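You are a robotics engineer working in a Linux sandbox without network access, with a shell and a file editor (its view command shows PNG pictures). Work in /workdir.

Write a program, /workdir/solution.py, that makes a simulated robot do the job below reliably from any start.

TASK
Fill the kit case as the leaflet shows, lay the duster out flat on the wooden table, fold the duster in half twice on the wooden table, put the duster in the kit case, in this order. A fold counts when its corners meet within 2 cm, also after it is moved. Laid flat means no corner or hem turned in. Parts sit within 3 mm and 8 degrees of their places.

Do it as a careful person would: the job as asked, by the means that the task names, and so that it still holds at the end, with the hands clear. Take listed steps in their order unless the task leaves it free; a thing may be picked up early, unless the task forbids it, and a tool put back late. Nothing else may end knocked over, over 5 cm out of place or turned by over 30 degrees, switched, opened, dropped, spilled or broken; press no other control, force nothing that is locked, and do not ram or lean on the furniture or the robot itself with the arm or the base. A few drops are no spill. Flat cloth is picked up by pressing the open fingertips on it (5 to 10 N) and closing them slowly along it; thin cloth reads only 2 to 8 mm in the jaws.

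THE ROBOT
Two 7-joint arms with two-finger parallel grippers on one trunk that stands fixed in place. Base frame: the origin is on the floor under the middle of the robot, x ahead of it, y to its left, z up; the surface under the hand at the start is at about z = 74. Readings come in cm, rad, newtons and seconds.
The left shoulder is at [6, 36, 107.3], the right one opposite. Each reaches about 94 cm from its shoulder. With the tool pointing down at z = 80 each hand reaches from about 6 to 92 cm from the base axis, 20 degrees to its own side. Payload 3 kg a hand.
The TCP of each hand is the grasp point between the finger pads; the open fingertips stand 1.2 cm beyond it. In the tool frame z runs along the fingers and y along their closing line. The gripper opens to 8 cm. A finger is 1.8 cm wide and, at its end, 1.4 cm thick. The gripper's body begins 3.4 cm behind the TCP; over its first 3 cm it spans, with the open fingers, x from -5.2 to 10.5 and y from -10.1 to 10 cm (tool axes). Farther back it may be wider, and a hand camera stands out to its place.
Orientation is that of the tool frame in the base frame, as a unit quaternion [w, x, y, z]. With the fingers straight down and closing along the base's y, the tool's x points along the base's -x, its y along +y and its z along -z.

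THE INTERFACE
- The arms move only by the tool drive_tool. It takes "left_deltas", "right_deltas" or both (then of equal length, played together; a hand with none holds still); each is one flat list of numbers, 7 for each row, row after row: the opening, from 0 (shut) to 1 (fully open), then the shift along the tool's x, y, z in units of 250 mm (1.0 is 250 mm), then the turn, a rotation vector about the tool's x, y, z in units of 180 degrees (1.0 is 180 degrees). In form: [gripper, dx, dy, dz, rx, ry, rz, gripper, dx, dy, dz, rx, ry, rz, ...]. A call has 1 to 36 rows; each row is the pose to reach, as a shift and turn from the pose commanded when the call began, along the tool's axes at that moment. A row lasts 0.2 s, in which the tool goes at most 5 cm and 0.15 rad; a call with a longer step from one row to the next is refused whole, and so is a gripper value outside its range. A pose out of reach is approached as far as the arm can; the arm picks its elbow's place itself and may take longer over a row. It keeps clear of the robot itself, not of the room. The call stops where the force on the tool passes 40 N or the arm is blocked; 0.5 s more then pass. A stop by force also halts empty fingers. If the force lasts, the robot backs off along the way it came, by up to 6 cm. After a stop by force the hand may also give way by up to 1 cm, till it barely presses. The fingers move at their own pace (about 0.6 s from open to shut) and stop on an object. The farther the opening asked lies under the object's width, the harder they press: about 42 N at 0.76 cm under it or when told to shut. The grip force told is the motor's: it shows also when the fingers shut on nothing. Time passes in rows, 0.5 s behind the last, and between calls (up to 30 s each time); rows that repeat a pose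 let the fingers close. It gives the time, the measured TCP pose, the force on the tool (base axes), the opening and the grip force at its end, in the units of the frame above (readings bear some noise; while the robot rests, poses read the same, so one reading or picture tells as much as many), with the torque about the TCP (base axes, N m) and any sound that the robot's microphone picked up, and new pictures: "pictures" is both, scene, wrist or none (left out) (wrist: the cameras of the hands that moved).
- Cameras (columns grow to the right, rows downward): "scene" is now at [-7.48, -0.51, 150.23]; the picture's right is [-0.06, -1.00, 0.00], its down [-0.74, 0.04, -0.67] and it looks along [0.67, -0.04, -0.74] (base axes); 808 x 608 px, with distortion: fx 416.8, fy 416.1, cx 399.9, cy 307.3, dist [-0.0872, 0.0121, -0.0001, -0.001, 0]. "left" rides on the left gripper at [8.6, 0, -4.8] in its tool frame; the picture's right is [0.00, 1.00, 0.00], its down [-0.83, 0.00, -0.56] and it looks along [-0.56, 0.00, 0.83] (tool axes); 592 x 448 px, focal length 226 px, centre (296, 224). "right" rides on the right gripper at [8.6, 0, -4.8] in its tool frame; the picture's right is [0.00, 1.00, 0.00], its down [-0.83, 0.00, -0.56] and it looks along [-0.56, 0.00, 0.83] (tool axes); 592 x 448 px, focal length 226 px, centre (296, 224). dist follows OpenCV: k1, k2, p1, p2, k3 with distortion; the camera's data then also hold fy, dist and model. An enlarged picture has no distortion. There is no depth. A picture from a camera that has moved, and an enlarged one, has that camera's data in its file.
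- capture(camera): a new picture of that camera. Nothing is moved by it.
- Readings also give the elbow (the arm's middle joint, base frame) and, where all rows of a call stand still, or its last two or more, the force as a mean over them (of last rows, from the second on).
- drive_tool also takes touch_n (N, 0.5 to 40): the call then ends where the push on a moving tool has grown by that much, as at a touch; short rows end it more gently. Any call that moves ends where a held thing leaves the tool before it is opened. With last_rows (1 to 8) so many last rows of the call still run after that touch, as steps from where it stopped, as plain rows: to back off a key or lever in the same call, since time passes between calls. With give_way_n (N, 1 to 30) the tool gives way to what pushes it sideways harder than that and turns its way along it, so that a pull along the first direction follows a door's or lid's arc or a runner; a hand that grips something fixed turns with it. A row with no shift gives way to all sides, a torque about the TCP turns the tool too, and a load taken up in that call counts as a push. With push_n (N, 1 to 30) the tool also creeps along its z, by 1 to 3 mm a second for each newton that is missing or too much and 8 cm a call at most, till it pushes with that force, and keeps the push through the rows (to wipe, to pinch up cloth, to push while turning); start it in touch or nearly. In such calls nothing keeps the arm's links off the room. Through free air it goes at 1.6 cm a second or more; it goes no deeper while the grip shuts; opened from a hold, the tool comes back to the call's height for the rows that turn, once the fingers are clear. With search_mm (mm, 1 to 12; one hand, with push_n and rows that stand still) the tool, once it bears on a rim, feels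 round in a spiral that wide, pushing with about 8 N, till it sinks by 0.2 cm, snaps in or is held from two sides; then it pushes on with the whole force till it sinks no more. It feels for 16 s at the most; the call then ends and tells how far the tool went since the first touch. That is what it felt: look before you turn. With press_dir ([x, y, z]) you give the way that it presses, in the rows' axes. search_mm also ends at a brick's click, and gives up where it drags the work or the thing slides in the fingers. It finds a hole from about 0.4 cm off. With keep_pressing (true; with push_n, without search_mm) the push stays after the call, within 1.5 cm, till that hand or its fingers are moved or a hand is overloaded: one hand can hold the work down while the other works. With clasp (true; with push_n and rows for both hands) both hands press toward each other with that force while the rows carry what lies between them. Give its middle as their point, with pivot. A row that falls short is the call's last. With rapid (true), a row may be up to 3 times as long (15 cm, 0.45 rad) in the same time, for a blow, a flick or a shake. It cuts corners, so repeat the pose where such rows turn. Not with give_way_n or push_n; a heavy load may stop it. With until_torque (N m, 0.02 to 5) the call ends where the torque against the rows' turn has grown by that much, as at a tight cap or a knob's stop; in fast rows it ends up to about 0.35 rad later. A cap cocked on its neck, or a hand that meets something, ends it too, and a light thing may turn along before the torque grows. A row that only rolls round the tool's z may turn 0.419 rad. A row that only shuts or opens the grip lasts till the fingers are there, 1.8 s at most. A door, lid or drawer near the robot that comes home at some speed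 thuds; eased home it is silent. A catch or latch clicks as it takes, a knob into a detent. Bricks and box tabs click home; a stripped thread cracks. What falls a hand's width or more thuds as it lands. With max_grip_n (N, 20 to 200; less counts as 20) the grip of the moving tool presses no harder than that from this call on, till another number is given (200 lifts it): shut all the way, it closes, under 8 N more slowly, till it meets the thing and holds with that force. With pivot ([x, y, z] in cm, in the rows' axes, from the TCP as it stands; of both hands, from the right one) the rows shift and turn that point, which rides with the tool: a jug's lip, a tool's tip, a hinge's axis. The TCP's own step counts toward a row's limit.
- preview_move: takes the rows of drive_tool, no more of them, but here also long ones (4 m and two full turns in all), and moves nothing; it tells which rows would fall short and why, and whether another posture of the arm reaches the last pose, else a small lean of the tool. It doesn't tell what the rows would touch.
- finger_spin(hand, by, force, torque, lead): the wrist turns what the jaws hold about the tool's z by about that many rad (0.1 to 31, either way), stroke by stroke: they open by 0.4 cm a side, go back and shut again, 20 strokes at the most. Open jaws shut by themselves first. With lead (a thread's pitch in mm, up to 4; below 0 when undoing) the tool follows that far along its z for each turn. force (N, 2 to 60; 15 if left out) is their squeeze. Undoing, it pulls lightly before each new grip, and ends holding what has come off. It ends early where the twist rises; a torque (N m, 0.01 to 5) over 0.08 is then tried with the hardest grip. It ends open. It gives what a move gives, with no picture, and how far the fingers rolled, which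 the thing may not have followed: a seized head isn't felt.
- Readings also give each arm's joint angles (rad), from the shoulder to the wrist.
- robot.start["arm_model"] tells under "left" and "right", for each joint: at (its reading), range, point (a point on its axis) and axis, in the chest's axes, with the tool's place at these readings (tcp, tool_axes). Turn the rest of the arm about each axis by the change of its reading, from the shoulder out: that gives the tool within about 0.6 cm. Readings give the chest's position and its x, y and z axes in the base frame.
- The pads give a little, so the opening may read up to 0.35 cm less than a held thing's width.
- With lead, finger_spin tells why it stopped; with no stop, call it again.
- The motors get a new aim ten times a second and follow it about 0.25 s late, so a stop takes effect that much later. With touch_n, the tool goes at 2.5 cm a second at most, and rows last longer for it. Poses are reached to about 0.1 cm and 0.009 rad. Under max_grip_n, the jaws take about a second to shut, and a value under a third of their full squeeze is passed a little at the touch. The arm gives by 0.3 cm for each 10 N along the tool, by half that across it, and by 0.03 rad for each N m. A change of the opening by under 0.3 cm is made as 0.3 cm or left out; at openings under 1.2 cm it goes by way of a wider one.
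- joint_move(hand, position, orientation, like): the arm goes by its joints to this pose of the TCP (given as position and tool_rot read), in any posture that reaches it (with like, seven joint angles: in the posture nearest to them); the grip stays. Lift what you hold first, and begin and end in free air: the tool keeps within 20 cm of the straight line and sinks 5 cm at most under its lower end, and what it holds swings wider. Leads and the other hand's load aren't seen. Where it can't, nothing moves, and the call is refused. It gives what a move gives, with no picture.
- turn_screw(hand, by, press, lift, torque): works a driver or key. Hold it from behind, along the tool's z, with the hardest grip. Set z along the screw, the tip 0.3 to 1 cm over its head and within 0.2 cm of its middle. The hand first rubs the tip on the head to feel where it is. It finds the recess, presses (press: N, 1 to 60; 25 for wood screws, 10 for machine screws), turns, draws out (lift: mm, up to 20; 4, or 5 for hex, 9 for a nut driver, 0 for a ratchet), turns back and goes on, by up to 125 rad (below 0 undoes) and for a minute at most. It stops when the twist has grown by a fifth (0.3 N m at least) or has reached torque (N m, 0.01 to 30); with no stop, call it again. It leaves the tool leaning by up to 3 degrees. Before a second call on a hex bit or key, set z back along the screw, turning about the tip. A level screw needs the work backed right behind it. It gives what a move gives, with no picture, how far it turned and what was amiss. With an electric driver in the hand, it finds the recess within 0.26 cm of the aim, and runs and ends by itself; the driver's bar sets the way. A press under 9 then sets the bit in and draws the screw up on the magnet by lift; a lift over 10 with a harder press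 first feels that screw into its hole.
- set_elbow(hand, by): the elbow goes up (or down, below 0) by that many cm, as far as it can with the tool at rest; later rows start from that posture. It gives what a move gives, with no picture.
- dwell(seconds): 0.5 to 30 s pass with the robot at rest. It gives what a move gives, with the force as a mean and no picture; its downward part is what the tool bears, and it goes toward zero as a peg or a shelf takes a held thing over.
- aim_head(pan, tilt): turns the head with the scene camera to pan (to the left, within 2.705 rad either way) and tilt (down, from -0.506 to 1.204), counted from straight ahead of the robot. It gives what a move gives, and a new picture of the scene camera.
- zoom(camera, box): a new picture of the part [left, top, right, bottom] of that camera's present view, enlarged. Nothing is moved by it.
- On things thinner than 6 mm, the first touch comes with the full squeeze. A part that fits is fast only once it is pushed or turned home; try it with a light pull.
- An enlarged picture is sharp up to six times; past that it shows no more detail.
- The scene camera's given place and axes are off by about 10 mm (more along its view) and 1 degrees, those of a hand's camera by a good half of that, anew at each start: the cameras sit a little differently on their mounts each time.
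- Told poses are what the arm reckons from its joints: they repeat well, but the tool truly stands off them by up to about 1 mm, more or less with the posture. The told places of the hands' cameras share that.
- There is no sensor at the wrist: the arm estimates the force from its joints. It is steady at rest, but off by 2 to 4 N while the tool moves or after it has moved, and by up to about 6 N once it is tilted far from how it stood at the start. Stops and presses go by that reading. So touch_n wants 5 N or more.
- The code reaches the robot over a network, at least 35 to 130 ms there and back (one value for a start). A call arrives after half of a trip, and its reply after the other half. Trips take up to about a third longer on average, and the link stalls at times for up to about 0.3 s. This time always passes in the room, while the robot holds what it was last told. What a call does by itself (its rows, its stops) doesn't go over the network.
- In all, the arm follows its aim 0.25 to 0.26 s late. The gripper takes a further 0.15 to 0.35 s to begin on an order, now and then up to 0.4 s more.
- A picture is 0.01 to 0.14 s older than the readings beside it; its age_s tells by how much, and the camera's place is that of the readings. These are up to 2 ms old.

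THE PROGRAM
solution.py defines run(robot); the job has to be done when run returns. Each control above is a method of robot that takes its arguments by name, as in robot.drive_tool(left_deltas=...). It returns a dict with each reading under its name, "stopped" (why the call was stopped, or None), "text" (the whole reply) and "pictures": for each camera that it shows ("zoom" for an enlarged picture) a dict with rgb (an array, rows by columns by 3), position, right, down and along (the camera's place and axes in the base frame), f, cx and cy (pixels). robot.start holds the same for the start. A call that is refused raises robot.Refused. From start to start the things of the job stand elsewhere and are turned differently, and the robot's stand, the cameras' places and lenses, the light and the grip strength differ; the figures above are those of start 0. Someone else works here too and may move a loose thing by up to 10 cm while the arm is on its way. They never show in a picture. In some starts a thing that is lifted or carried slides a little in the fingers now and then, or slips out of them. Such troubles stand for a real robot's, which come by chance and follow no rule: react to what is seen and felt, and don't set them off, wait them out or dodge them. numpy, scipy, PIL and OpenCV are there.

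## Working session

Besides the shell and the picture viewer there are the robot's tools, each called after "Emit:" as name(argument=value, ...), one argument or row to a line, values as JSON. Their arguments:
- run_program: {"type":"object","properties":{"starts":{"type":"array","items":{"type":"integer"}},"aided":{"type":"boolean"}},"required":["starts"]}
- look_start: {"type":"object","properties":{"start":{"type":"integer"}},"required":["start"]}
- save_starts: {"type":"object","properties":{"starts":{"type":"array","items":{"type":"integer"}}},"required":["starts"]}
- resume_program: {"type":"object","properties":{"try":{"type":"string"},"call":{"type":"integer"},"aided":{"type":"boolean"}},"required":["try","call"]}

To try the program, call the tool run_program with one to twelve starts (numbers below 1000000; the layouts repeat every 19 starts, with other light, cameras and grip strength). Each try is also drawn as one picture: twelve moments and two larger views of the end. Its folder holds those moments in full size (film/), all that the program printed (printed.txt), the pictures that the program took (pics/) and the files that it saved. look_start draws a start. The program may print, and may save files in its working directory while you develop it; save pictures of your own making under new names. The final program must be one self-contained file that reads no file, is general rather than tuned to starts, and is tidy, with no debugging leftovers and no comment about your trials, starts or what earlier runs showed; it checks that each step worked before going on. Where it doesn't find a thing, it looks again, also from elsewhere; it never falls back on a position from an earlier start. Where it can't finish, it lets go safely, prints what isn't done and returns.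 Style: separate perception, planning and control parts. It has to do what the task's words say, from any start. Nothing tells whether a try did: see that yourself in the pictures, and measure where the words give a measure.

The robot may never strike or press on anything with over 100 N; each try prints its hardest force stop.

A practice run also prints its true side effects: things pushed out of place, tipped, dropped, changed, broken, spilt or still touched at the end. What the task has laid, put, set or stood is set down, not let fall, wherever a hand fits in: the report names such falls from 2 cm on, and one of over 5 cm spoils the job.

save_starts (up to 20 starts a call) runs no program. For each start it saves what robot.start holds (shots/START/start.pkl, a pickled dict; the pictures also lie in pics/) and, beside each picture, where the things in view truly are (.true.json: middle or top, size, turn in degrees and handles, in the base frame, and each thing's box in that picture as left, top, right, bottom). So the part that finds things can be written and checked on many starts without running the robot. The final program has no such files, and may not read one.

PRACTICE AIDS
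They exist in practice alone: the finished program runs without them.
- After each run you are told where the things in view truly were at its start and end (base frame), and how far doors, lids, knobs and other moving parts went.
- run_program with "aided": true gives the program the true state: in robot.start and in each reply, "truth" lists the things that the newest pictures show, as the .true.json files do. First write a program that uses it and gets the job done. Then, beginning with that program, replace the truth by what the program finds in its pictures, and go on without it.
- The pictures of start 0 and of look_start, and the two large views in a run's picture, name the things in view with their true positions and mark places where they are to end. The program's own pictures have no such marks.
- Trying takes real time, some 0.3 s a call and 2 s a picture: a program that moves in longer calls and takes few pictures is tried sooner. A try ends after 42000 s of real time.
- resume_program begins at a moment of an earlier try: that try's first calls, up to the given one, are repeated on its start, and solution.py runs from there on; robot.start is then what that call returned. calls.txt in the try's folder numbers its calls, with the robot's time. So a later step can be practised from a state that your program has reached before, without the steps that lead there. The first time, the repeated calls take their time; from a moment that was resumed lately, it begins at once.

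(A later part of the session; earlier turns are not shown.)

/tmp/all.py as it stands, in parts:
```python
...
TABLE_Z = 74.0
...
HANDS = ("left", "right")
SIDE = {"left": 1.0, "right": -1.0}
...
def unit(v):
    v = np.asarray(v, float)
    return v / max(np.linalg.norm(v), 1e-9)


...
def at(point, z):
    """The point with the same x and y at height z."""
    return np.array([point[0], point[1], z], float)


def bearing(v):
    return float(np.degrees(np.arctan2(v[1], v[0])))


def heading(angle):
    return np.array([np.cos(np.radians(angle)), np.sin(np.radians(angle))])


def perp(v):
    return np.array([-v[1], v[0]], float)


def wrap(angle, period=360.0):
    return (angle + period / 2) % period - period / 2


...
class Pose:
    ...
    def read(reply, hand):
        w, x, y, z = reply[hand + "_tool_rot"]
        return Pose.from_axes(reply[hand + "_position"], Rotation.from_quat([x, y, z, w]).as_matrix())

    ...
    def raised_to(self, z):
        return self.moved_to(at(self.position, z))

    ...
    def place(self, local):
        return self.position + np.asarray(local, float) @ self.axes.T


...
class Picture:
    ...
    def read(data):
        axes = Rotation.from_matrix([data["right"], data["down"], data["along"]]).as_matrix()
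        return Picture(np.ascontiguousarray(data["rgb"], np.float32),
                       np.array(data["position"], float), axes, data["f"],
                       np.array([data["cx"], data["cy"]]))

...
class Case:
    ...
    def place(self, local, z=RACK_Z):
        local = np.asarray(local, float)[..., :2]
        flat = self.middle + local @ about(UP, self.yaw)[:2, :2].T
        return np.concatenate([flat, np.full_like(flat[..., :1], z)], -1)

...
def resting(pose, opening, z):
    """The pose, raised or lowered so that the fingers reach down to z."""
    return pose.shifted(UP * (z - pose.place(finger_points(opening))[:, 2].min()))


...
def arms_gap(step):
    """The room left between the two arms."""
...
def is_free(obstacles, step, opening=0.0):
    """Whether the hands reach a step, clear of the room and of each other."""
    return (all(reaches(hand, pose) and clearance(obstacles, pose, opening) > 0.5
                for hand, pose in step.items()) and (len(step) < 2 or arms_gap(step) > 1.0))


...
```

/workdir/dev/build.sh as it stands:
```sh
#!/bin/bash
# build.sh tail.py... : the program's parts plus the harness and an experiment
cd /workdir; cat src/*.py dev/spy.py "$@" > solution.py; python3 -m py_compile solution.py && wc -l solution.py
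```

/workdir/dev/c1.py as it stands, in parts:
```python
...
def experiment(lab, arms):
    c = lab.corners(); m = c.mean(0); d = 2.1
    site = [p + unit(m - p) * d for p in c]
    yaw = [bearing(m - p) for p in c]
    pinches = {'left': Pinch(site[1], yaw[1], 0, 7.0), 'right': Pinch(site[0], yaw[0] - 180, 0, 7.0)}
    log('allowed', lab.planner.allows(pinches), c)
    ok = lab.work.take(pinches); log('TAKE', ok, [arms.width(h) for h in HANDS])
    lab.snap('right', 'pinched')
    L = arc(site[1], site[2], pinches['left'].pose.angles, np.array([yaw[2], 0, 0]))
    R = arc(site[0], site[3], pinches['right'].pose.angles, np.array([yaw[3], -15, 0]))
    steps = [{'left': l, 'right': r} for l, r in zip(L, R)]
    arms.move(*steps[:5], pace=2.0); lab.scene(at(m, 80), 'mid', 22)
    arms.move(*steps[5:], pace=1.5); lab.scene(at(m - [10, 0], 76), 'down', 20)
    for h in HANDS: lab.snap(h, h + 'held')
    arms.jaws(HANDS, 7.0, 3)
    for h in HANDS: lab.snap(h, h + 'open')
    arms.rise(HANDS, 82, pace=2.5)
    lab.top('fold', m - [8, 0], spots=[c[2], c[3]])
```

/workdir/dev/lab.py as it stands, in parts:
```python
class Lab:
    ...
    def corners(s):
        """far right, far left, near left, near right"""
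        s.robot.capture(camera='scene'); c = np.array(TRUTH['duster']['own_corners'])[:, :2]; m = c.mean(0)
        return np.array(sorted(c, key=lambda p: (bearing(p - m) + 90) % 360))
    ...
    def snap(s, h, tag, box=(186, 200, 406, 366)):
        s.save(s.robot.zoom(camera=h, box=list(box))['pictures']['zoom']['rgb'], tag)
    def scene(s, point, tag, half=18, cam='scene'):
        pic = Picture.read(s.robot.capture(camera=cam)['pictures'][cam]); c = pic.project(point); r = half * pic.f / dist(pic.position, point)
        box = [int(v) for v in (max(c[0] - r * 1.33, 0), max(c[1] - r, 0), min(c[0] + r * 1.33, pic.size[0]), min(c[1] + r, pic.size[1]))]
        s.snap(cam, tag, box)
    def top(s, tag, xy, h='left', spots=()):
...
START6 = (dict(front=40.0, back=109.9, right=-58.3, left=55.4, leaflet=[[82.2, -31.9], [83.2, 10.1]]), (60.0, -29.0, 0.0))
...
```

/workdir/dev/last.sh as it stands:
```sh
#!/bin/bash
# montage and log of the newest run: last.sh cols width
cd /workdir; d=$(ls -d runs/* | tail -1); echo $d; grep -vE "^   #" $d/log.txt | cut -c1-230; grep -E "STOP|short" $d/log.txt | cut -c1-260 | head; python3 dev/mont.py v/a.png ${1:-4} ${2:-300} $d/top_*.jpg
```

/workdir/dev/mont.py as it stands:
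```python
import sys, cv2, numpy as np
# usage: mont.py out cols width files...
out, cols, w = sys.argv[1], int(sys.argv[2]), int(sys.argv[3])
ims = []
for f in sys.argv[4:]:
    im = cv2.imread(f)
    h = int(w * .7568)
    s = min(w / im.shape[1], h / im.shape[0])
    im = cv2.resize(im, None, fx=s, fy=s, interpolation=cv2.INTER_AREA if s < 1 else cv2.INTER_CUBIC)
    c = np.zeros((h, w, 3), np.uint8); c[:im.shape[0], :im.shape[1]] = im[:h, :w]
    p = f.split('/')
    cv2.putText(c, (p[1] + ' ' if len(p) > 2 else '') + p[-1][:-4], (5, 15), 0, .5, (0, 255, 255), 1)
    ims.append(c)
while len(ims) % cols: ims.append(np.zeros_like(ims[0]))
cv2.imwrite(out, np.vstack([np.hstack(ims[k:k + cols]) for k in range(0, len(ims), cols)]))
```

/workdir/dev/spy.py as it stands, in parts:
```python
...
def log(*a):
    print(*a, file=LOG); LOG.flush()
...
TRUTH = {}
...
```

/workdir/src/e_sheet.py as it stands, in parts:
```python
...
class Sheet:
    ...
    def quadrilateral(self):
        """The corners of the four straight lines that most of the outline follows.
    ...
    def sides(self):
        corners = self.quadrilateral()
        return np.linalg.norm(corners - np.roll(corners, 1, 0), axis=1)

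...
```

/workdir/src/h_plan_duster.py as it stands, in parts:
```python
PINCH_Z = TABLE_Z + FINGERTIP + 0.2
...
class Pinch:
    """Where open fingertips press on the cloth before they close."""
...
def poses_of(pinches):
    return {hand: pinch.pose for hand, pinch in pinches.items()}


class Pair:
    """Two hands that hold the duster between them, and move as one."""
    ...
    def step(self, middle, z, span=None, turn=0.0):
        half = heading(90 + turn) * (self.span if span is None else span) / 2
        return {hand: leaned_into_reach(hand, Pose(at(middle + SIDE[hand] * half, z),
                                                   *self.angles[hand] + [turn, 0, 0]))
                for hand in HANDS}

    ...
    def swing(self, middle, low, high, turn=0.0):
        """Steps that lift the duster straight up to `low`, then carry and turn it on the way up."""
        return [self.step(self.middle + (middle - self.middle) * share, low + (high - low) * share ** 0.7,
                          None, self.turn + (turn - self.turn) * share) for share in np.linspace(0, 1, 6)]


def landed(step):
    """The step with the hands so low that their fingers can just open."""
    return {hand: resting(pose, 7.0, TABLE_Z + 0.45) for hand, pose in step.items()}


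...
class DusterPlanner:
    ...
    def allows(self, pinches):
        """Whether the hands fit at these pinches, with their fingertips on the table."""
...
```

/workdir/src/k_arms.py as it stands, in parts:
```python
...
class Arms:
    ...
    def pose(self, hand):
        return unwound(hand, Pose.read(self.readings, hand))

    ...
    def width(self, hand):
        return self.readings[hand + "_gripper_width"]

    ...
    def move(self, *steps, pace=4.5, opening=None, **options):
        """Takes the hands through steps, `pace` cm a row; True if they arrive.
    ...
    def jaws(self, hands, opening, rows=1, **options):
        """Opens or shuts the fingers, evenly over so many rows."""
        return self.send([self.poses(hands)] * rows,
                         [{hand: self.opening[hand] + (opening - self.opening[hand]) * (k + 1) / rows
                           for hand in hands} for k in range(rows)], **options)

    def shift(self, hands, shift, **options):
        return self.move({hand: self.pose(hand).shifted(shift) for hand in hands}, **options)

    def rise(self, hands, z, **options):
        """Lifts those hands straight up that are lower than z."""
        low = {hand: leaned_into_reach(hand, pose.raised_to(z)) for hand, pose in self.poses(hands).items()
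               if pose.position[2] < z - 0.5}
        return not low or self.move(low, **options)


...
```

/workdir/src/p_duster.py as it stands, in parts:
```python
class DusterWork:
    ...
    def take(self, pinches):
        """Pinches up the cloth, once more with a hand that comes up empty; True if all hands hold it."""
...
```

View /workdir/v/a.png

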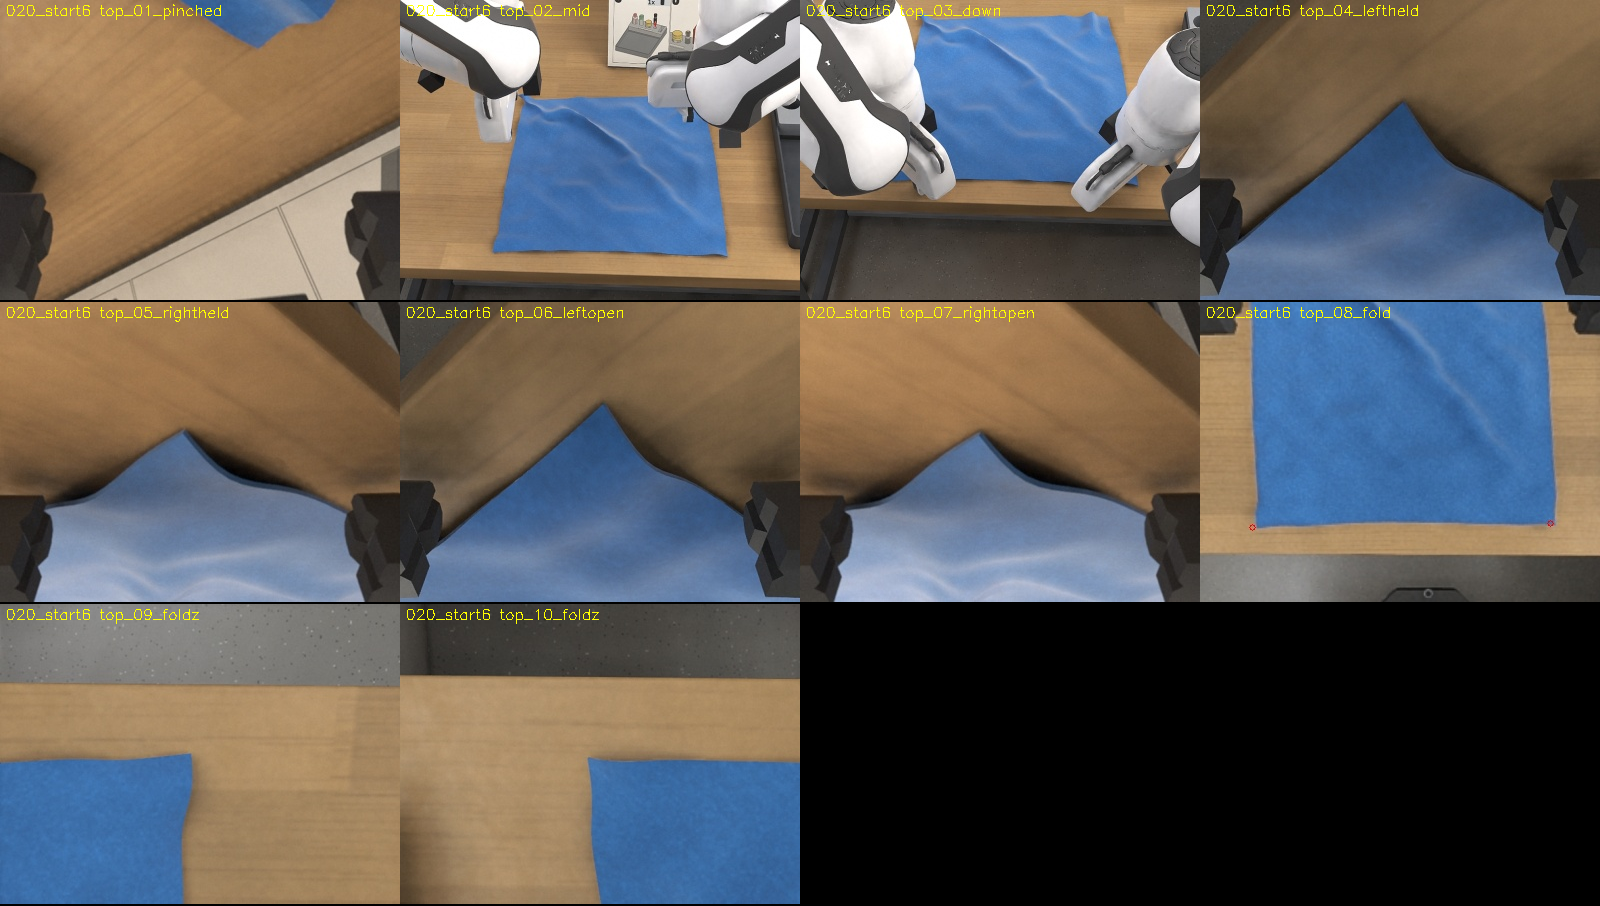

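```bash
cd /workdir && head -14 runs/020_start6/log.txt | cut -c1-330; grep -h "^PINCH" runs/019_start*/log.txt | awk '{print $2,$3,$4,$5,$6,$7}' | tr -d "{},'" | awk '{printf "%s %s %s %s | ", $1,$2,$4,$6} END {print ""}'
```

```text
allowed True [[76.2 -9.3]
 [74.9 24.1]
 [42.9 23.2]
 [43.1 -9.3]]
   #3 t=278.5 r20  l [73.43 22.56 84.1 ] a=[-133    0    0] F=[0 0 1] w=6.91 e=8 | r [74.75 -7.96 84.12] a=[-44   0   0] F=[-1  0  0] w=6.88 e=-1 
   #4 t=279.6 r2  l [73.55 22.53 78.44] a=[-133    0    0] F=[0 0 2] w=6.91 e=8 | r [74.67 -7.8  78.43] a=[-45   0   0] F=[-1  1  0] w=6.88 e=-1 
   #5 t=281.4 r2  l [73.41 22.62 75.96] a=[-133    0    0] F=[-1  0  0] w=6.91 e=8 | r [74.68 -7.86 75.97] a=[-44   0   0] F=[-2  1  0] w=6.88 e=-1 
   #6 t=285.9 r9 {'push_n': 6.0, 'max_grip_n': 30} l [73.46 22.64 75.41] a=[-133    0    0] F=[-1 -1  5] w=0.26 e=8 | r [74.74 -7.89 75.2 ] a=[-44   0   0] F=[0 0 6] w=0.0 e=-1 
   #7 t=286.7 r1  l [73.44 22.64 76.18] a=[-133    0    0] F=[0 1 0] w=0.26 e=8 | r [74.65 -7.9  75.84] a=[-44   0   0] F=[-1  0 -1] w=0.0 e=-1 
   #8 t=287.7 r2  r [74.67 -7.87 83.96] a=[-44   0   0] F=[-1  1  0] w=0.0 e=-1 
   #10 t=289.0 r1  r [74.7  -7.82 84.05] a=[-44   0   0] F=[0 0 1] w=6.94 e=-1 
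   #11 t=290.1 r2  r [74.72 -7.93 78.53] a=[-45   0   0] F=[0 1 2] w=6.94 e=-1 
   #12 t=291.1 r2  r [74.7  -7.82 75.93] a=[-44   0   0] F=[-1  0  1] w=6.94 e=-1 
   #13 t=294.6 r9 {'push_n': 9.0, 'max_grip_n': 30} r [74.67 -7.78 75.22] a=[-44   0   0] F=[-4 -2  8] w=0.0 e=-1 
drag 6.0 0.46 [-2 | drag 6.0 0.53 [245 | deep 6.0 0.32 [203 | drag 6.0 0.26 [230 | toward 6.0 0.2 0.38 | away 6.0 0.43 0.26 | toward 6.0 0.29 0.23 | away 6.0 0.26 0.26 | toward 6.0 0.2 0.29 | away 6.0 0.2 0.16 | fold 6.0 0.26 0.26 | fold 6.0 0.32 1.11 | drag 6.0 0.45 [317 | drag 6.0 0.32 [320 | deep 6.0 0.24 [329 | drag 6.0 0.32 [303 | toward 6.0 0.32 0.27 | drag 6.0 0.85 [207 | drag 6.0 0.33 [235 | deep 6.0 0.67 [259 | drag 6.0 0.3 [203 | toward 6.0 0.33 0.3 | away 6.0 0.22 0.26 | toward 6.0 0.18 0.0 | toward 9.0 0.15 [75 | drag 6.0 0.33 [-14 | toward 6.0 0.3 0.3 | away 6.0 0.22 0.18 | toward 6.0 0.3 0.22 | away 6.0 0.3 0.22 | toward 6.0 0.22 0.33 | away 6.0 0.22 0.18 | toward 6.0 0.22 0.22 | fold 6.0 0.26 0.3 | drag 6.0 0.68 [199 | drag 6.0 0.32 [235 | deep 6.0 0.29 [228 | drag 6.0 0.25 [270 | toward 6.0 0.22 0.43 | drag 6.0 0.32 [284 | drag 6.0 0.29 [211 | toward 6.0 0.4 0.4 | drag 6.0 0.5 [-36 | drag 6.0 0.32 [290 | toward 6.0 0.4 0.32 | away 6.0 0.25 0.25 | toward 6.0 0.0 0.22 | toward 9.0 0.4 [-33 | away 6.0 0.32 0.32 | drag 6.0 0.27 [20 | toward 6.0 0.3 0.27 | away 6.0 0.19 0.22 | toward 6.0 0.19 0.22 | away 6.0 0.24 0.22 | fold 6.0 0.24 0.27 | fold 6.0 0.43 1.19 | moved 6.0 0.35 [51 | moved 6.0 0.27 [-15 | drag 6.0 0.25 [-7 | toward 6.0 0.25 0.28 | away 6.0 0.22 0.25 | toward 6.0 1.12 1.32 | away 6.0 0.28 0.0 | away 9.0 0.17 [102 | toward 6.0 0.17 0.22 | fold 6.0 0.25 0.2 | fold 6.0 0.36 0.31 | moved 6.0 0.22 [45 | moved 6.0 0.31 [50 | drag 6.0 0.46 [21 | drag 6.0 0.41 [287 | deep 6.0 0.35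 [333 | drag 6.0 0.38 [291 | drag 6.0 0.27 [243 | deep 6.0 0.38 [299 | drag 6.0 0.35 [244 | toward 6.0 0.19 0.35 | away 6.0 0.27 0.19 | away 6.0 0.38 0.16 | toward 6.0 0.19 0.19 | fold 6.0 0.3 0.27 | fold 6.0 0.43 0.43 | moved 6.0 0.43 [53 | moved 6.0 0.43 [52 | drag 6.0 0.31 [204 | drag 6.0 0.27 [287 | deep 6.0 0.41 [282 | drag 6.0 0.31 [209 | toward 6.0 0.54 1.16 | away 6.0 0.31 0.27 | toward 6.0 0.24 0.31 | away 6.0 0.24 0.24 | toward 6.0 0.24 0.27 | toward 6.0 0.58 0.27 | drag 6.0 0.31 [234 | drag 6.0 1.22 [250 | deep 6.0 0.0 [-166 | deep 9.0 0.0 [-166 | away 6.0 0.51 0.37 | toward 6.0 0.24 1.36 | away 6.0 0.27 0.2 | drag 6.0 0.49 [12 | drag 6.0 0.28 [308 | deep 6.0 0.3 [275 | drag 6.0 0.18 [254 | toward 6.0 0.26 0.43 | toward 6.0 0.24 0.19 | away 6.0 0.31 0.25 | toward 6.0 0.18 0.26 | away 6.0 0.22 0.18 | fold 6.0 0.28 0.28 | fold 6.0 0.38 1.25 | moved 6.0 0.28 [56 | moved 6.0 0.36 [39 | drag 6.0 0.29 [-1 | drag 6.0 0.38 [240 | deep 6.0 0.7 [217 | drag 6.0 0.29 [229 | drag 6.0 0.43 [218 | toward 6.0 0.38 0.26 | away 6.0 0.29 0.0 | away 9.0 0.29 [346 | drag 6.0 0.46 [0 | drag 6.0 0.41 [207 | deep 6.0 0.49 [213 | drag 6.0 0.38 [239 | drag 6.0 0.26 [232 | deep 6.0 0.35 [323 | drag 6.0 0.38 [225 | toward 6.0 0.32 0.7 | toward 6.0 0.35 0.64 | drag 6.0 0.4 [0 | drag 6.0 0.23 [260 | deep 6.0 0.29 [287 | drag 6.0 0.27 [316 | toward 6.0 0.44 0.32 | away 6.0 0.19 0.3 | away 6.0 0.23 0.0 | away 9.0 0.21 [38 | away 6.0 0.17 0.29 | away 6.0 0.23 0.21 | toward 6.0 0.34 0.25 | away 6.0 0.3 0.17 | away 6.0 0.17 0.23 | fold 6.0 0.25 0.25 | fold 6.0 0.38 1.22 | moved 6.0 0.25 [37 | moved 6.0 0.29 [53 | drag 6.0 0.38 [25 | drag 6.0 0.32 [213 | deep 6.0 0.32 [299 | drag 6.0 0.22 [235 | toward 6.0 0.13 0.42 | away 6.0 0.26 0.26 | toward 6.0 0.22 0.19 | fold 6.0 0.26 0.26 | fold 6.0 0.35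 0.8 | moved 6.0 0.32 [61 | moved 6.0 0.48 [50 | drag 6.0 0.55 [7 | drag 6.0 0.2 [284 | deep 6.0 0.29 [268 | drag 6.0 0.29 [320 | toward 6.0 0.22 0.46 | toward 6.0 0.37 0.26 | away 6.0 0.37 0.0 | away 9.0 0.0 [21 | away 6.0 0.46 0.29 | away 6.0 7.96 8.01 | away 9.0 7.96 8.01 | away 6.0 7.96 8.01 | away 9.0 7.96 8.01 | toward 6.0 0.31 0.0 | toward 9.0 0.0 [39 | drag 6.0 0.0 [217 | drag 9.0 0.26 [217 | toward 6.0 0.33 0.35 | away 6.0 1.41 0.68 | toward 6.0 0.31 0.31 | away 6.0 0.24 0.33 | away 6.0 8.01 8.01 | away 9.0 8.01 8.01 | 
```

```bash
cd /workdir && sed -i 's/d = 2.1/d = 2.3/; s/, 0, 7.0)/, 0, 5.0)/g; s/^    lab.snap(.right., .pinched.)/    if not ok: return\n    lab.snap("right", "pinched")/' dev/c1.py && dev/build.sh dev/lab.py dev/c1.py
```

```text
1587 solution.py
```

Emit:
resume_program(
  try="019_start6",
  call=155,
  aided=true,
)

```text
start 6: the program ran to its end; ended at 302 s after 26 calls; force stops 0; side effects: none; picture: runs/021_start6/film.png
truly, at the start (base frame, cm): contact fluid bottle middle [81.4, -53.9, 78.3], turned -150.0 degrees; swab tube middle [53.0, -52.8, 78.3], turned 63.0 degrees; polish tin middle [65.0, -51.5, 76.8], turned -90.0 degrees; dust brush middle [59.9, -44.9, 77.8], turned -106.0 degrees; cleaning cartridge middle [81.2, -42.0, 77.3], turned 61.0 degrees; duster middle [69.0, 32.7, 76.3], its own corners [[65.5, 28.8, 74.4], [56.9, 30.0, 74.6], [72.0, 30.8, 79.5], [80.8, 29.2, 74.1]], 22% lying open; wooden table top [75.0, -1.5, 74.0], turned 90.0 degrees; kit case top [55.7, -29.0, 74.4], turned 90.0 degrees; kit case middle [60.0, -29.0, 76.0], turned -90.0 degrees; leaflet middle [92.5, -11.2, 87.3], turned -92.0 degrees
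truly, at the end (base frame, cm): contact fluid bottle middle [81.4, -53.9, 78.3], turned -150.0 degrees; swab tube middle [53.0, -52.8, 78.3], turned 63.0 degrees; polish tin middle [65.0, -51.5, 76.8], turned -90.0 degrees; dust brush middle [59.9, -44.9, 77.8], turned -106.0 degrees; cleaning cartridge middle [81.2, -42.0, 77.3], turned 61.0 degrees; duster middle [49.3, 6.3, 74.4], its own corners [[44.7, 22.2, 75.3], [42.5, 22.7, 74.1], [44.1, -10.2, 74.1], [43.8, -8.0, 78.4]], 44% lying open; wooden table top [75.0, -1.5, 74.0], turned 90.0 degrees; kit case top [55.7, -29.0, 74.4], turned 90.0 degrees; kit case middle [60.0, -29.0, 76.0], turned -90.0 degrees
```

```bash
cd /workdir && dev/last.sh 4 400
```

```text
runs/021_start6
allowed True [[76.2 -9.3]
 [74.9 24.1]
 [42.9 23.2]
 [43.1 -9.3]]
TAKE True [0.19, 0.26]
TOP fold [[44.7, 22.2, 75.3], [42.5, 22.7, 74.1], [44.1, -10.2, 74.1], [43.8, -8.0, 78.4]] [ 2.3 32.4 30.2 32.9 30.7  2.2] 78.4
```

View /workdir/v/a.png

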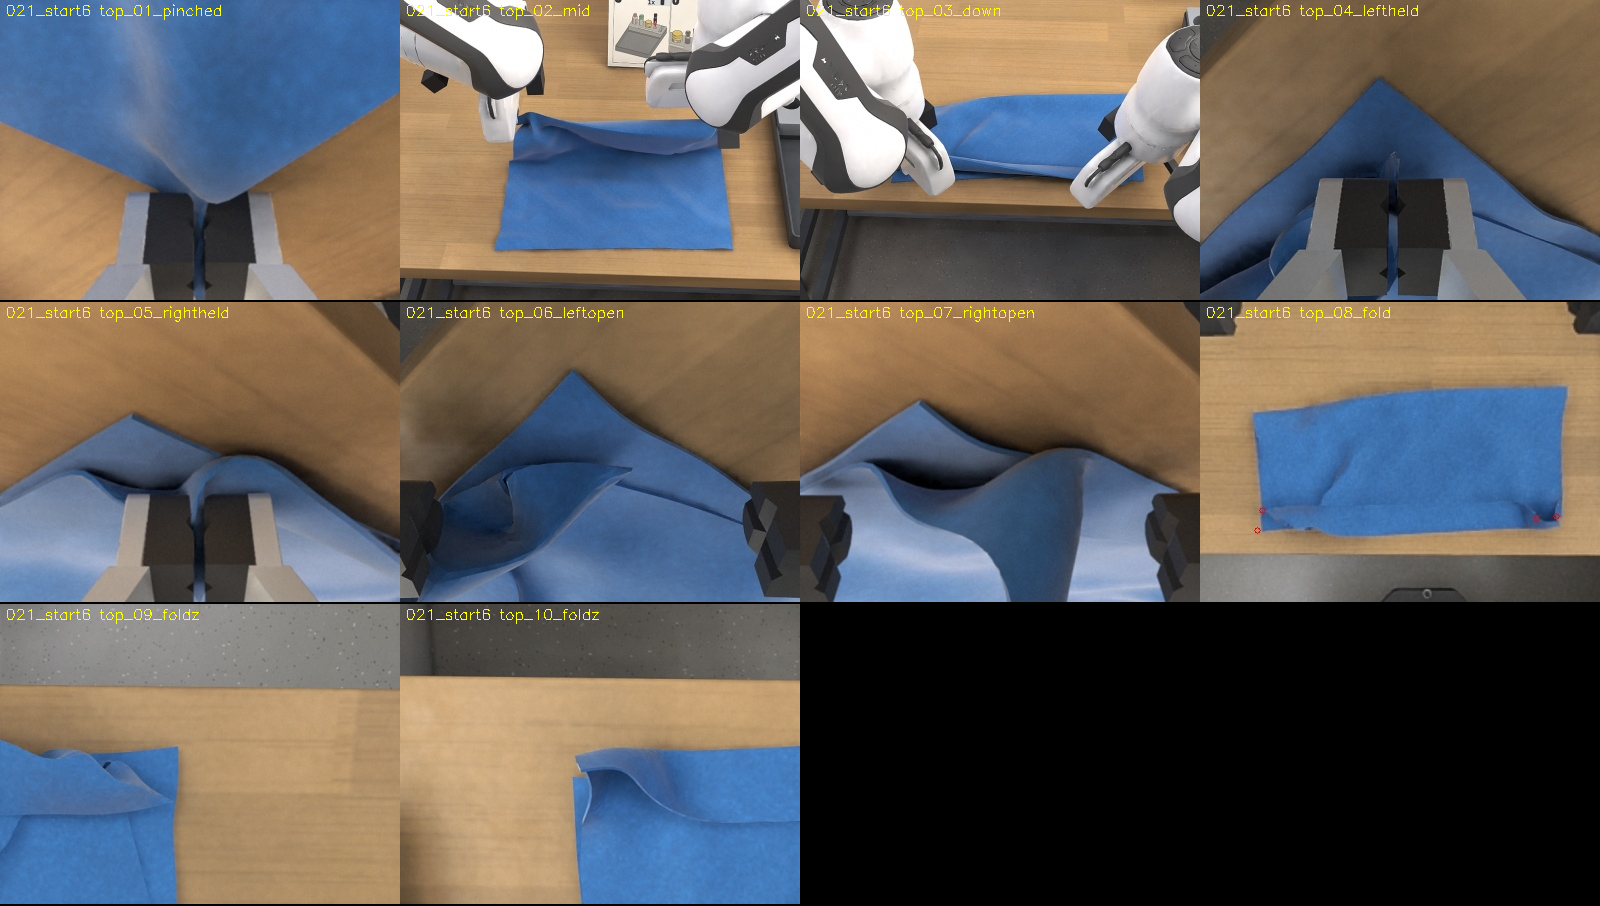

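```bash
cd /workdir
cat > dev/c2.py <<'E'
SETUP = START6
def fold1(lab, arms, centre, way=0, lead=0.0, hang=1.8):
    c = lab.corners()
    right, left = (c[0] + c[3]) / 2, (c[1] + c[2]) / 2
    back = -perp(unit(left - right))
    pinches = {h: Pinch(e + back * lead - SIDE[h] * perp(back) * 1.3, bearing(back) - SIDE[h] * 90, 0, 5.5) for h, e in (('left', left), ('right', right))}
    ok = lab.work.take(pinches); log('TAKE', ok, [arms.width(h) for h in HANDS])
    if not ok: return
    pair, w, turn, z = Pair(poses_of(pinches)), heading(way), wrap(way, 180), PINCH_Z + 14.2
    arms.move(*pair.swing(centre - w * 15, z + hang, z + hang, turn), pace=2.0)
    lab.snap('left', 'hang', (100, 0, 492, 294)); lab.scene(at(centre - w * 15, 82), 'hang', 22)
    steps = [pair.step(centre + w * a, z + h, None, turn) for a, h in ((-13, 0.6), (-6, -2.2))]
    arms.move(*steps, pace=1.8); lab.snap('left', 'land', (100, 0, 492, 294))
    arms.move(landed(pair.step(centre + w * 6.3, PINCH_Z, None, turn)), pace=1.8)
    arms.jaws(HANDS, 3.0); arms.shift(HANDS, at(w * 4.5, 0.2), pace=1.0); arms.rise(HANDS, 82)
    sheet = lab.top('fold', centre); log('SIDES', sheet.sides(), sheet.quadrilateral(), 'call', lab.robot.n)
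def experiment(lab, arms):
    fold1(lab, arms, np.array([54., 4.]))
E
dev/build.sh dev/lab.py dev/c2.py
```

```text
1578 solution.py
```

Emit:
resume_program(
  try="019_start6",
  call=155,
  aided=true,
)

```text
start 6: the program ran to its end; ended at 304 s after 21 calls; force stops 0; side effects: none; picture: runs/022_start6/film.png
truly, at the start (base frame, cm): contact fluid bottle middle [81.4, -53.9, 78.3], turned -150.0 degrees; swab tube middle [53.0, -52.8, 78.3], turned 63.0 degrees; polish tin middle [65.0, -51.5, 76.8], turned -90.0 degrees; dust brush middle [59.9, -44.9, 77.8], turned -106.0 degrees; cleaning cartridge middle [81.2, -42.0, 77.3], turned 61.0 degrees; duster middle [69.0, 32.7, 76.3], its own corners [[65.5, 28.8, 74.4], [56.9, 30.0, 74.6], [72.0, 30.8, 79.5], [80.8, 29.2, 74.1]], 22% lying open; wooden table top [75.0, -1.5, 74.0], turned 90.0 degrees; kit case top [55.7, -29.0, 74.4], turned 90.0 degrees; kit case middle [60.0, -29.0, 76.0], turned -90.0 degrees; leaflet middle [92.5, -11.2, 87.3], turned -92.0 degrees
truly, at the end (base frame, cm): contact fluid bottle middle [81.4, -53.9, 78.3], turned -150.0 degrees; swab tube middle [53.0, -52.8, 78.3], turned 63.0 degrees; polish tin middle [65.0, -51.5, 76.8], turned -90.0 degrees; dust brush middle [59.9, -44.9, 77.8], turned -106.0 degrees; cleaning cartridge middle [81.2, -42.0, 77.3], turned 61.0 degrees; duster middle [53.2, 3.9, 74.2], its own corners [[45.8, 20.4, 74.1], [45.2, 20.6, 74.1], [45.4, -12.9, 74.2], [46.0, -13.1, 74.1]], 51% lying open; wooden table top [75.0, -1.5, 74.0], turned 90.0 degrees; kit case top [55.7, -29.0, 74.4], turned 90.0 degrees; kit case middle [60.0, -29.0, 76.0], turned -90.0 degrees
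```

```bash
cd /workdir && dev/last.sh 4 400; tail -3 runs/022*/calls.txt | cut -c1-200
```

```text
runs/022_start6
TAKE True [0.26, 0.26]
TOP fold [[45.8, 20.4, 74.1], [45.2, 20.6, 74.1], [45.4, -12.9, 74.2], [46.0, -13.1, 74.1]] [ 0.6 33.3 33.5 33.5 33.7  0.6] 75.2
SIDES [16.74 33.27 16.27 33.29] [[ 62.04 -13.19]
 [ 61.53  20.08]
 [ 45.25  20.01]
 [ 45.3  -13.28]] call 21
174 300.2 s preview_move
175 303.6 s drive_tool
176 303.6 s capture
```

View /workdir/v/a.png

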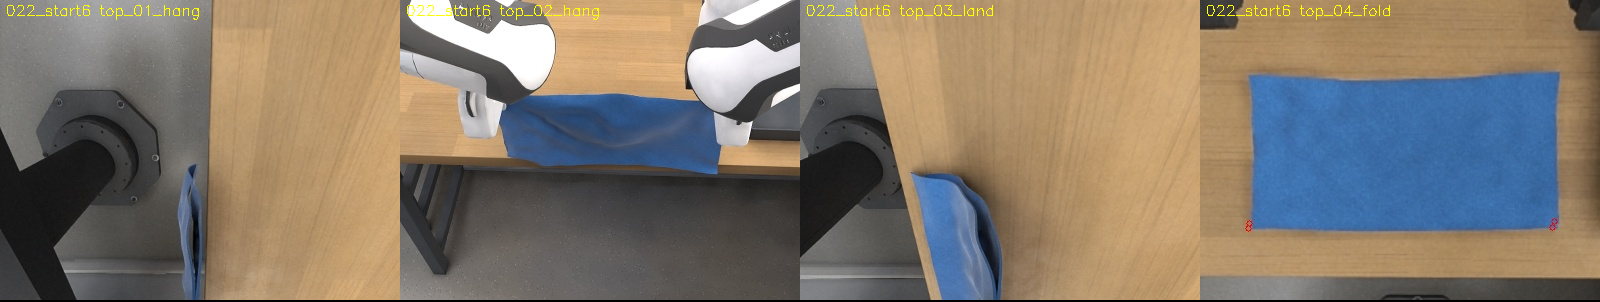

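```bash
cd /workdir
cat > dev/c3.py <<'E'
SETUP = START6
def truth_corners(lab):
    lab.robot.capture(camera='scene'); return np.array(TRUTH['duster']['own_corners'])
def fold2(lab, arms, crease_end, stack, along, D=2.7):
    """crease_end, stack: the corners at the end that is taken; along: from that end to the other"""
    across = unit(crease_end - stack); inward = unit(along + across); F = lab.place.table.front
    best = None
    for pl, pr, skew in itertools.product((0, -12, -22), (0, -12, -22), (0, 15)):
        p = {'left': Pinch(crease_end + along * 3.0 - across * 0.8, bearing(-across), pl, 5.0),
             'right': Pinch(stack + inward * D, bearing(inward) + skew, pr, 7.5)}
        gap = min(arms_gap({h: q.pose.raised_to(z) for h, q in p.items()}) for z in (75.4, 92))
        score = min(gap, 3) - (abs(pl) + abs(pr) + skew) / 30
        if lab.planner.allows(p) and (best is None or score > best[0]): best = (score, p, gap)
    pinches = best[1]; log('PINCHES', best[2], [(p.pose.position, p.pose.angles) for p in pinches.values()])
    ok = lab.work.take(pinches); log('TAKE', ok, [arms.width(h) for h in HANDS])
    if not ok: return
    lab.snap('right', 'pinched'); lab.snap('left', 'pinched')
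    pair = Pair(poses_of(pinches)); turn = pair.turn + wrap(0 - bearing(along)); L = 29.0; z = PINCH_Z + L; y = 3
    step = lambda x, h, y=y: pair.step(np.array([x, y]), h, None, turn)
    log('MOVE', arms.move(*pair.swing(np.array([F - 3, y]), 96, z + 3, turn), pace=2.5))
    lab.scene(np.array([F - 3, y, 88]), 'hang', 24); log('HANG', truth_corners(lab))
    log('MOVE', arms.move(step(F - 3, z - 2), step(F + 6, z - 3), step(F + 16, z - 9), step(F + 24, PINCH_Z + 14.5), pace=2.0))
    c = truth_corners(lab); log('HALF', c); lab.scene(np.array([F + 12, y, 78]), 'half', 18); lab.snap('right', 'half', (0, 0, 592, 448))
    low = c[np.argsort(c[:, 2])[:2], :2].mean(0)
    goal = low + heading(45) * D
    end = goal + (step(0, 0, 0)['left'].position - step(0, 0, 0)['right'].position)[:2] / 2
    R = 14.0
    path = [step(end[0] + R - R * np.sin(t), PINCH_Z + 1 + 0.9 * R * np.cos(t), y + (end[1] - y) * t / 1.4) for t in np.linspace(0.1, 1.4, 6)]
    log('MOVE', arms.move(*path, pace=1.5)); lab.snap('right', 'near', (100, 0, 492, 294))
    last = {h: resting(p, 6.0, TABLE_Z + 0.8) for h, p in step(end[0], 76, end[1]).items()}
    arms.move(last, pace=1.0); lab.snap('right', 'down'); lab.snap('left', 'down'); log('DOWN', truth_corners(lab))
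    arms.jaws(HANDS, 6.0, 3); lab.snap('right', 'open'); arms.rise(HANDS, 82, pace=2.5)
    sheet = lab.top('fold2', low + [8, 8], spots=[low, low + [0, 16]]); log('SIDES', sheet.sides(), 'call', lab.robot.n)
def experiment(lab, arms):
    fold2(lab, arms, np.array([61.7, 20.5]), np.array([45.5, 20.5]), np.array([0, -1.]))
E
dev/build.sh dev/lab.py dev/c3.py
```

```text
1595 solution.py
```

Emit:
resume_program(
  try="022_start6",
  call=176,
  aided=true,
)

```text
start 6: the program ran to its end; ended at 304 s after 0 calls; force stops 0; side effects: none; picture: runs/023_start6/film.png
truly, at the start (base frame, cm): contact fluid bottle middle [81.4, -53.9, 78.3], turned -150.0 degrees; swab tube middle [53.0, -52.8, 78.3], turned 63.0 degrees; polish tin middle [65.0, -51.5, 76.8], turned -90.0 degrees; dust brush middle [59.9, -44.9, 77.8], turned -106.0 degrees; cleaning cartridge middle [81.2, -42.0, 77.3], turned 61.0 degrees; duster middle [69.0, 32.7, 76.3], its own corners [[65.5, 28.8, 74.4], [56.9, 30.0, 74.6], [72.0, 30.8, 79.5], [80.8, 29.2, 74.1]], 22% lying open; wooden table top [75.0, -1.5, 74.0], turned 90.0 degrees; kit case top [55.7, -29.0, 74.4], turned 90.0 degrees; kit case middle [60.0, -29.0, 76.0], turned -90.0 degrees; leaflet middle [92.5, -11.2, 87.3], turned -92.0 degrees
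truly, at the end (base frame, cm): contact fluid bottle middle [81.4, -53.9, 78.3], turned -150.0 degrees; swab tube middle [53.0, -52.8, 78.3], turned 63.0 degrees; polish tin middle [65.0, -51.5, 76.8], turned -90.0 degrees; dust brush middle [59.9, -44.9, 77.8], turned -106.0 degrees; cleaning cartridge middle [81.2, -42.0, 77.3], turned 61.0 degrees; duster middle [53.2, 3.9, 74.2], its own corners [[45.8, 20.4, 74.1], [45.2, 20.6, 74.1], [45.4, -12.9, 74.2], [46.0, -13.1, 74.1]], 51% lying open; wooden table top [75.0, -1.5, 74.0], turned 90.0 degrees; kit case top [55.7, -29.0, 74.4], turned 90.0 degrees; kit case middle [60.0, -29.0, 76.0], turned -90.0 degrees
crashed
```

```bash
cd /workdir && dev/last.sh 4 400
```

```text
runs/023_start6
Traceback (most recent call last):
  File "solution.py", line 1559, in run
    try: experiment(lab, lab.arms)
         ~~~~~~~~~~^^^^^^^^^^^^^^^
  File "solution.py", line 1595, in experiment
    fold2(lab, arms, np.array([61.7, 20.5]), np.array([45.5, 20.5]), np.array([0, -1.]))
    ~~~~~^^^^^^^^^^^^^^^^^^^^^^^^^^^^^^^^^^^^^^^^^^^^^^^^^^^^^^^^^^^^^^^^^^^^^^^^^^^^^^^
  File "solution.py", line 1574, in fold2
    pinches = best[1]; log('PINCHES', best[2], [(p.pose.position, p.pose.angles) for p in pinches.values()])
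              ~~~~^^^
TypeError: 'NoneType' object is not subscriptable
[ WARN:0@0.010] global loadsave.cpp:275 findDecoder imread_('runs/023_start6/top_*.jpg'): can't open/read file: check file path/integrity
Traceback (most recent call last):
  File "/workdir/dev/mont.py", line 8, in <module>
    s = min(w / im.shape[1], h / im.shape[0])
                ^^^^^^^^
AttributeError: 'NoneType' object has no attribute 'shape'
```

View /workdir/v/a.png

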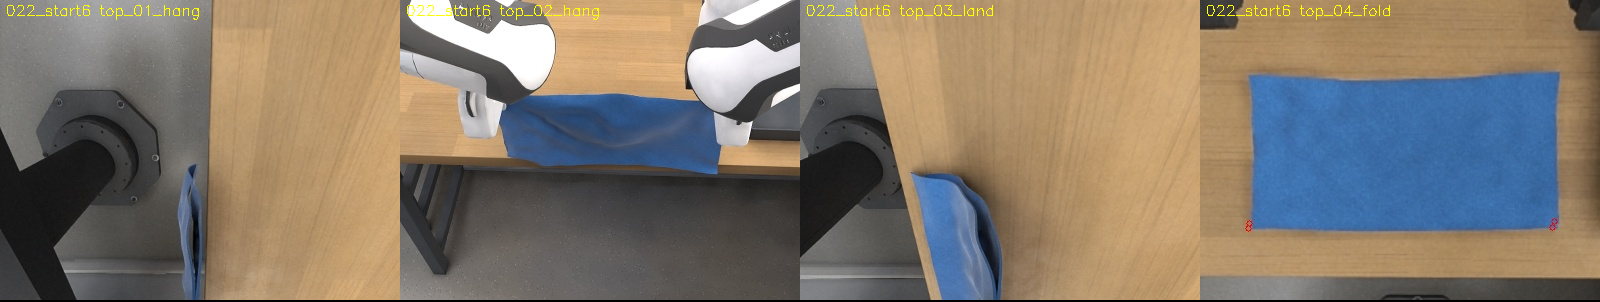

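```bash
cd /workdir && cat > dev/t_fold2.py <<'E'
import sys
exec(''.join(open(f).read() for f in sorted(__import__('glob').glob('src/*.py'))))
np.set_printoptions(precision=1, suppress=True, linewidth=200)
def best(crease_end, stack, along):
    across = unit(crease_end - stack); inward = unit(along + across); out = []
    for pl, pr, skew in itertools.product((0, -12, -22), (0, -12, -22), (0, 15, -15)):
        p = {'left': Pinch(crease_end + along * 3.0 - across * 0.8, bearing(-across), pl, 5.0),
             'right': Pinch(stack + inward * 2.7, bearing(inward) + skew, pr, 7.5)}
        gap = min(arms_gap({h: q.pose.raised_to(z) for h, q in p.items()}) for z in (75.4, 92))
        if all(is_free([], {h: q.pose}, 7) for h, q in p.items()): out.append((round(min(gap, 3) - (abs(pl) + abs(pr) + abs(skew)) / 30, 1), round(gap, 1), pl, pr, skew))
    return sorted(out)[::-1][:2]
for F in (25, 35, 45):
    for y in (-8, -13):
        for way in (0, 15, 30):
            u, v = heading(way), heading(way + 90); stack = np.array([F + 4., y])
            print(F, y, way, best(stack + u * 16.3, stack, v))
E
python3 dev/t_fold2.py
```

```text
25 -8 0 [(2.2, 3.0, -12, -12, 0), (1.9, 4.0, -22, -12, 0)]
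25 -8 15 [(2.2, 3.0, -12, -12, 0), (2.1, 2.8, -22, 0, 0)]
25 -8 30 [(2.2, 3.0, -12, -12, 0), (2.1, 2.8, -22, 0, 0)]
25 -13 0 [(2.2, 3.0, -12, -12, 0), (1.9, 4.0, -22, -12, 0)]
25 -13 15 [(2.2, 3.0, -12, -12, 0), (2.1, 2.8, -22, 0, 0)]
25 -13 30 [(2.2, 3.0, -12, -12, 0), (2.1, 2.8, -22, 0, 0)]
35 -8 0 [(2.0, 2.8, -12, -12, 0), (1.9, 4.0, -22, -12, 0)]
35 -8 15 [(2.2, 3.0, -12, -12, 0), (2.0, 2.7, -22, 0, 0)]
35 -8 30 [(2.2, 3.0, -12, -12, 0), (2.1, 2.8, -22, 0, 0)]
35 -13 0 [(2.2, 3.0, -12, -12, 0), (1.9, 4.0, -22, -12, 0)]
35 -13 15 [(2.2, 3.0, -12, -12, 0), (2.1, 2.8, -22, 0, 0)]
35 -13 30 [(2.2, 3.0, -12, -12, 0), (2.1, 2.8, -22, 0, 0)]
45 -8 0 [(1.9, 3.9, -12, -22, 0), (1.9, 3.2, -22, -12, 0)]
45 -8 15 [(2.2, 3.0, -12, -12, 0), (1.9, 4.0, -22, -12, 0)]
45 -8 30 [(2.2, 3.0, -12, -12, 0), (2.1, 2.8, -22, 0, 0)]
45 -13 0 [(1.9, 3.9, -12, -22, 0), (1.7, 2.4, 0, -22, 0)]
45 -13 15 [(2.2, 3.0, -12, -12, 0), (1.9, 4.0, -22, -12, 0)]
45 -13 30 [(2.2, 3.0, -12, -12, 0), (2.1, 2.8, -22, 0, 0)]
```

```bash
cd /workdir && cat > dev/c3.py <<'E'
SETUP = START6
def truth_corners(lab):
    lab.robot.capture(camera='scene'); return np.array(TRUTH['duster']['own_corners'])
def fold2(lab, arms, crease_end, stack, along, D=2.7):
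    """crease_end, stack: the corners at the end that is taken; along: from that end to the other"""
    across = unit(crease_end - stack); inward = unit(along + across); F = lab.place.table.front
    pinches = {'left': Pinch(crease_end + along * 3.0 - across * 0.8, bearing(-across), -12, 5.0),
               'right': Pinch(stack + inward * D, bearing(inward), -12, 7.5)}
    log('PINCHES', lab.planner.allows(pinches), [(p.pose.position, p.pose.angles) for p in pinches.values()])
    ok = lab.work.take(pinches); log('TAKE', ok, [arms.width(h) for h in HANDS])
    if not ok: return
    lab.snap('right', 'pinched'); lab.snap('left', 'pinched')
    pair = Pair(poses_of(pinches)); turn = pair.turn + wrap(180 - bearing(along)); L = 29.0; z = PINCH_Z + L; y = 3
    step = lambda x, h, y=y: pair.step(np.array([x, y]), h, None, turn)
    log('MOVE', arms.move(*pair.swing(np.array([F + 32, y]), 96, z + 3, turn), pace=2.5))
    lab.scene(np.array([F + 32, y, 88]), 'hang', 24); log('HANG', truth_corners(lab))
    log('MOVE', arms.move(step(F + 32, z + 1), step(F + 25, z - 2), step(F + 14, z - 9), step(F + 5, PINCH_Z + 14.5), pace=2.0))
    c = truth_corners(lab); log('HALF', c); lab.scene(np.array([F + 16, y, 78]), 'half', 18); lab.snap('right', 'half', (0, 0, 592, 448))
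    low = c[np.argsort(c[:, 2])[:2], :2].mean(0)
    goal = low + heading(135) * D
    end = goal + (step(0, 0, 0)['left'].position - step(0, 0, 0)['right'].position)[:2] / 2
    R = 14.0
    path = [step(end[0] - R + R * np.sin(t), PINCH_Z + 1 + 0.9 * R * np.cos(t), y + (end[1] - y) * t / 1.4) for t in np.linspace(0.1, 1.4, 6)]
    log('MOVE', arms.move(*path, pace=1.5)); lab.snap('right', 'near', (100, 0, 492, 294))
    last = {h: resting(p, 6.0, TABLE_Z + 0.8) for h, p in step(end[0], 76, end[1]).items()}
    arms.move(last, pace=1.0); lab.snap('right', 'down'); lab.snap('left', 'down'); log('DOWN', truth_corners(lab))
    arms.jaws(HANDS, 6.0, 3); lab.snap('right', 'open'); arms.rise(HANDS, 82, pace=2.5)
    sheet = lab.top('fold2', low + [-8, 8], spots=[low, low + [0, 16]]); log('SIDES', sheet.sides(), 'call', lab.robot.n)
def experiment(lab, arms):
    fold2(lab, arms, np.array([62, -13.]), np.array([45.7, -13]), np.array([0, 1.]))
E
dev/build.sh dev/lab.py dev/c3.py; rm v/a.png
```

```text
1590 solution.py
```

Emit:
resume_program(
  try="022_start6",
  call=176,
  aided=true,
)

```text
start 6: the program ran to its end; ended at 351 s after 45 calls; force stops 0; side effects: none; picture: runs/024_start6/film.png
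truly, at the start (base frame, cm): contact fluid bottle middle [81.4, -53.9, 78.3], turned -150.0 degrees; swab tube middle [53.0, -52.8, 78.3], turned 63.0 degrees; polish tin middle [65.0, -51.5, 76.8], turned -90.0 degrees; dust brush middle [59.9, -44.9, 77.8], turned -106.0 degrees; cleaning cartridge middle [81.2, -42.0, 77.3], turned 61.0 degrees; duster middle [69.0, 32.7, 76.3], its own corners [[65.5, 28.8, 74.4], [56.9, 30.0, 74.6], [72.0, 30.8, 79.5], [80.8, 29.2, 74.1]], 22% lying open; wooden table top [75.0, -1.5, 74.0], turned 90.0 degrees; kit case top [55.7, -29.0, 74.4], turned 90.0 degrees; kit case middle [60.0, -29.0, 76.0], turned -90.0 degrees; leaflet middle [92.5, -11.2, 87.3], turned -92.0 degrees
truly, at the end (base frame, cm): contact fluid bottle middle [81.4, -53.9, 78.3], turned -150.0 degrees; swab tube middle [53.0, -52.8, 78.3], turned 63.0 degrees; polish tin middle [65.0, -51.5, 76.8], turned -90.0 degrees; dust brush middle [59.9, -44.9, 77.8], turned -106.0 degrees; cleaning cartridge middle [81.2, -42.0, 77.3], turned 61.0 degrees; duster middle [55.3, 2.5, 74.8], its own corners [[64.3, -2.6, 74.1], [61.5, -6.7, 74.7], [64.5, -2.9, 76.8], [64.4, -1.6, 74.1]], 26% lying open; wooden table top [75.0, -1.5, 74.0], turned 90.0 degrees; kit case top [55.7, -29.0, 74.4], turned 90.0 degrees; kit case middle [60.0, -29.0, 76.0], turned -90.0 degrees
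```

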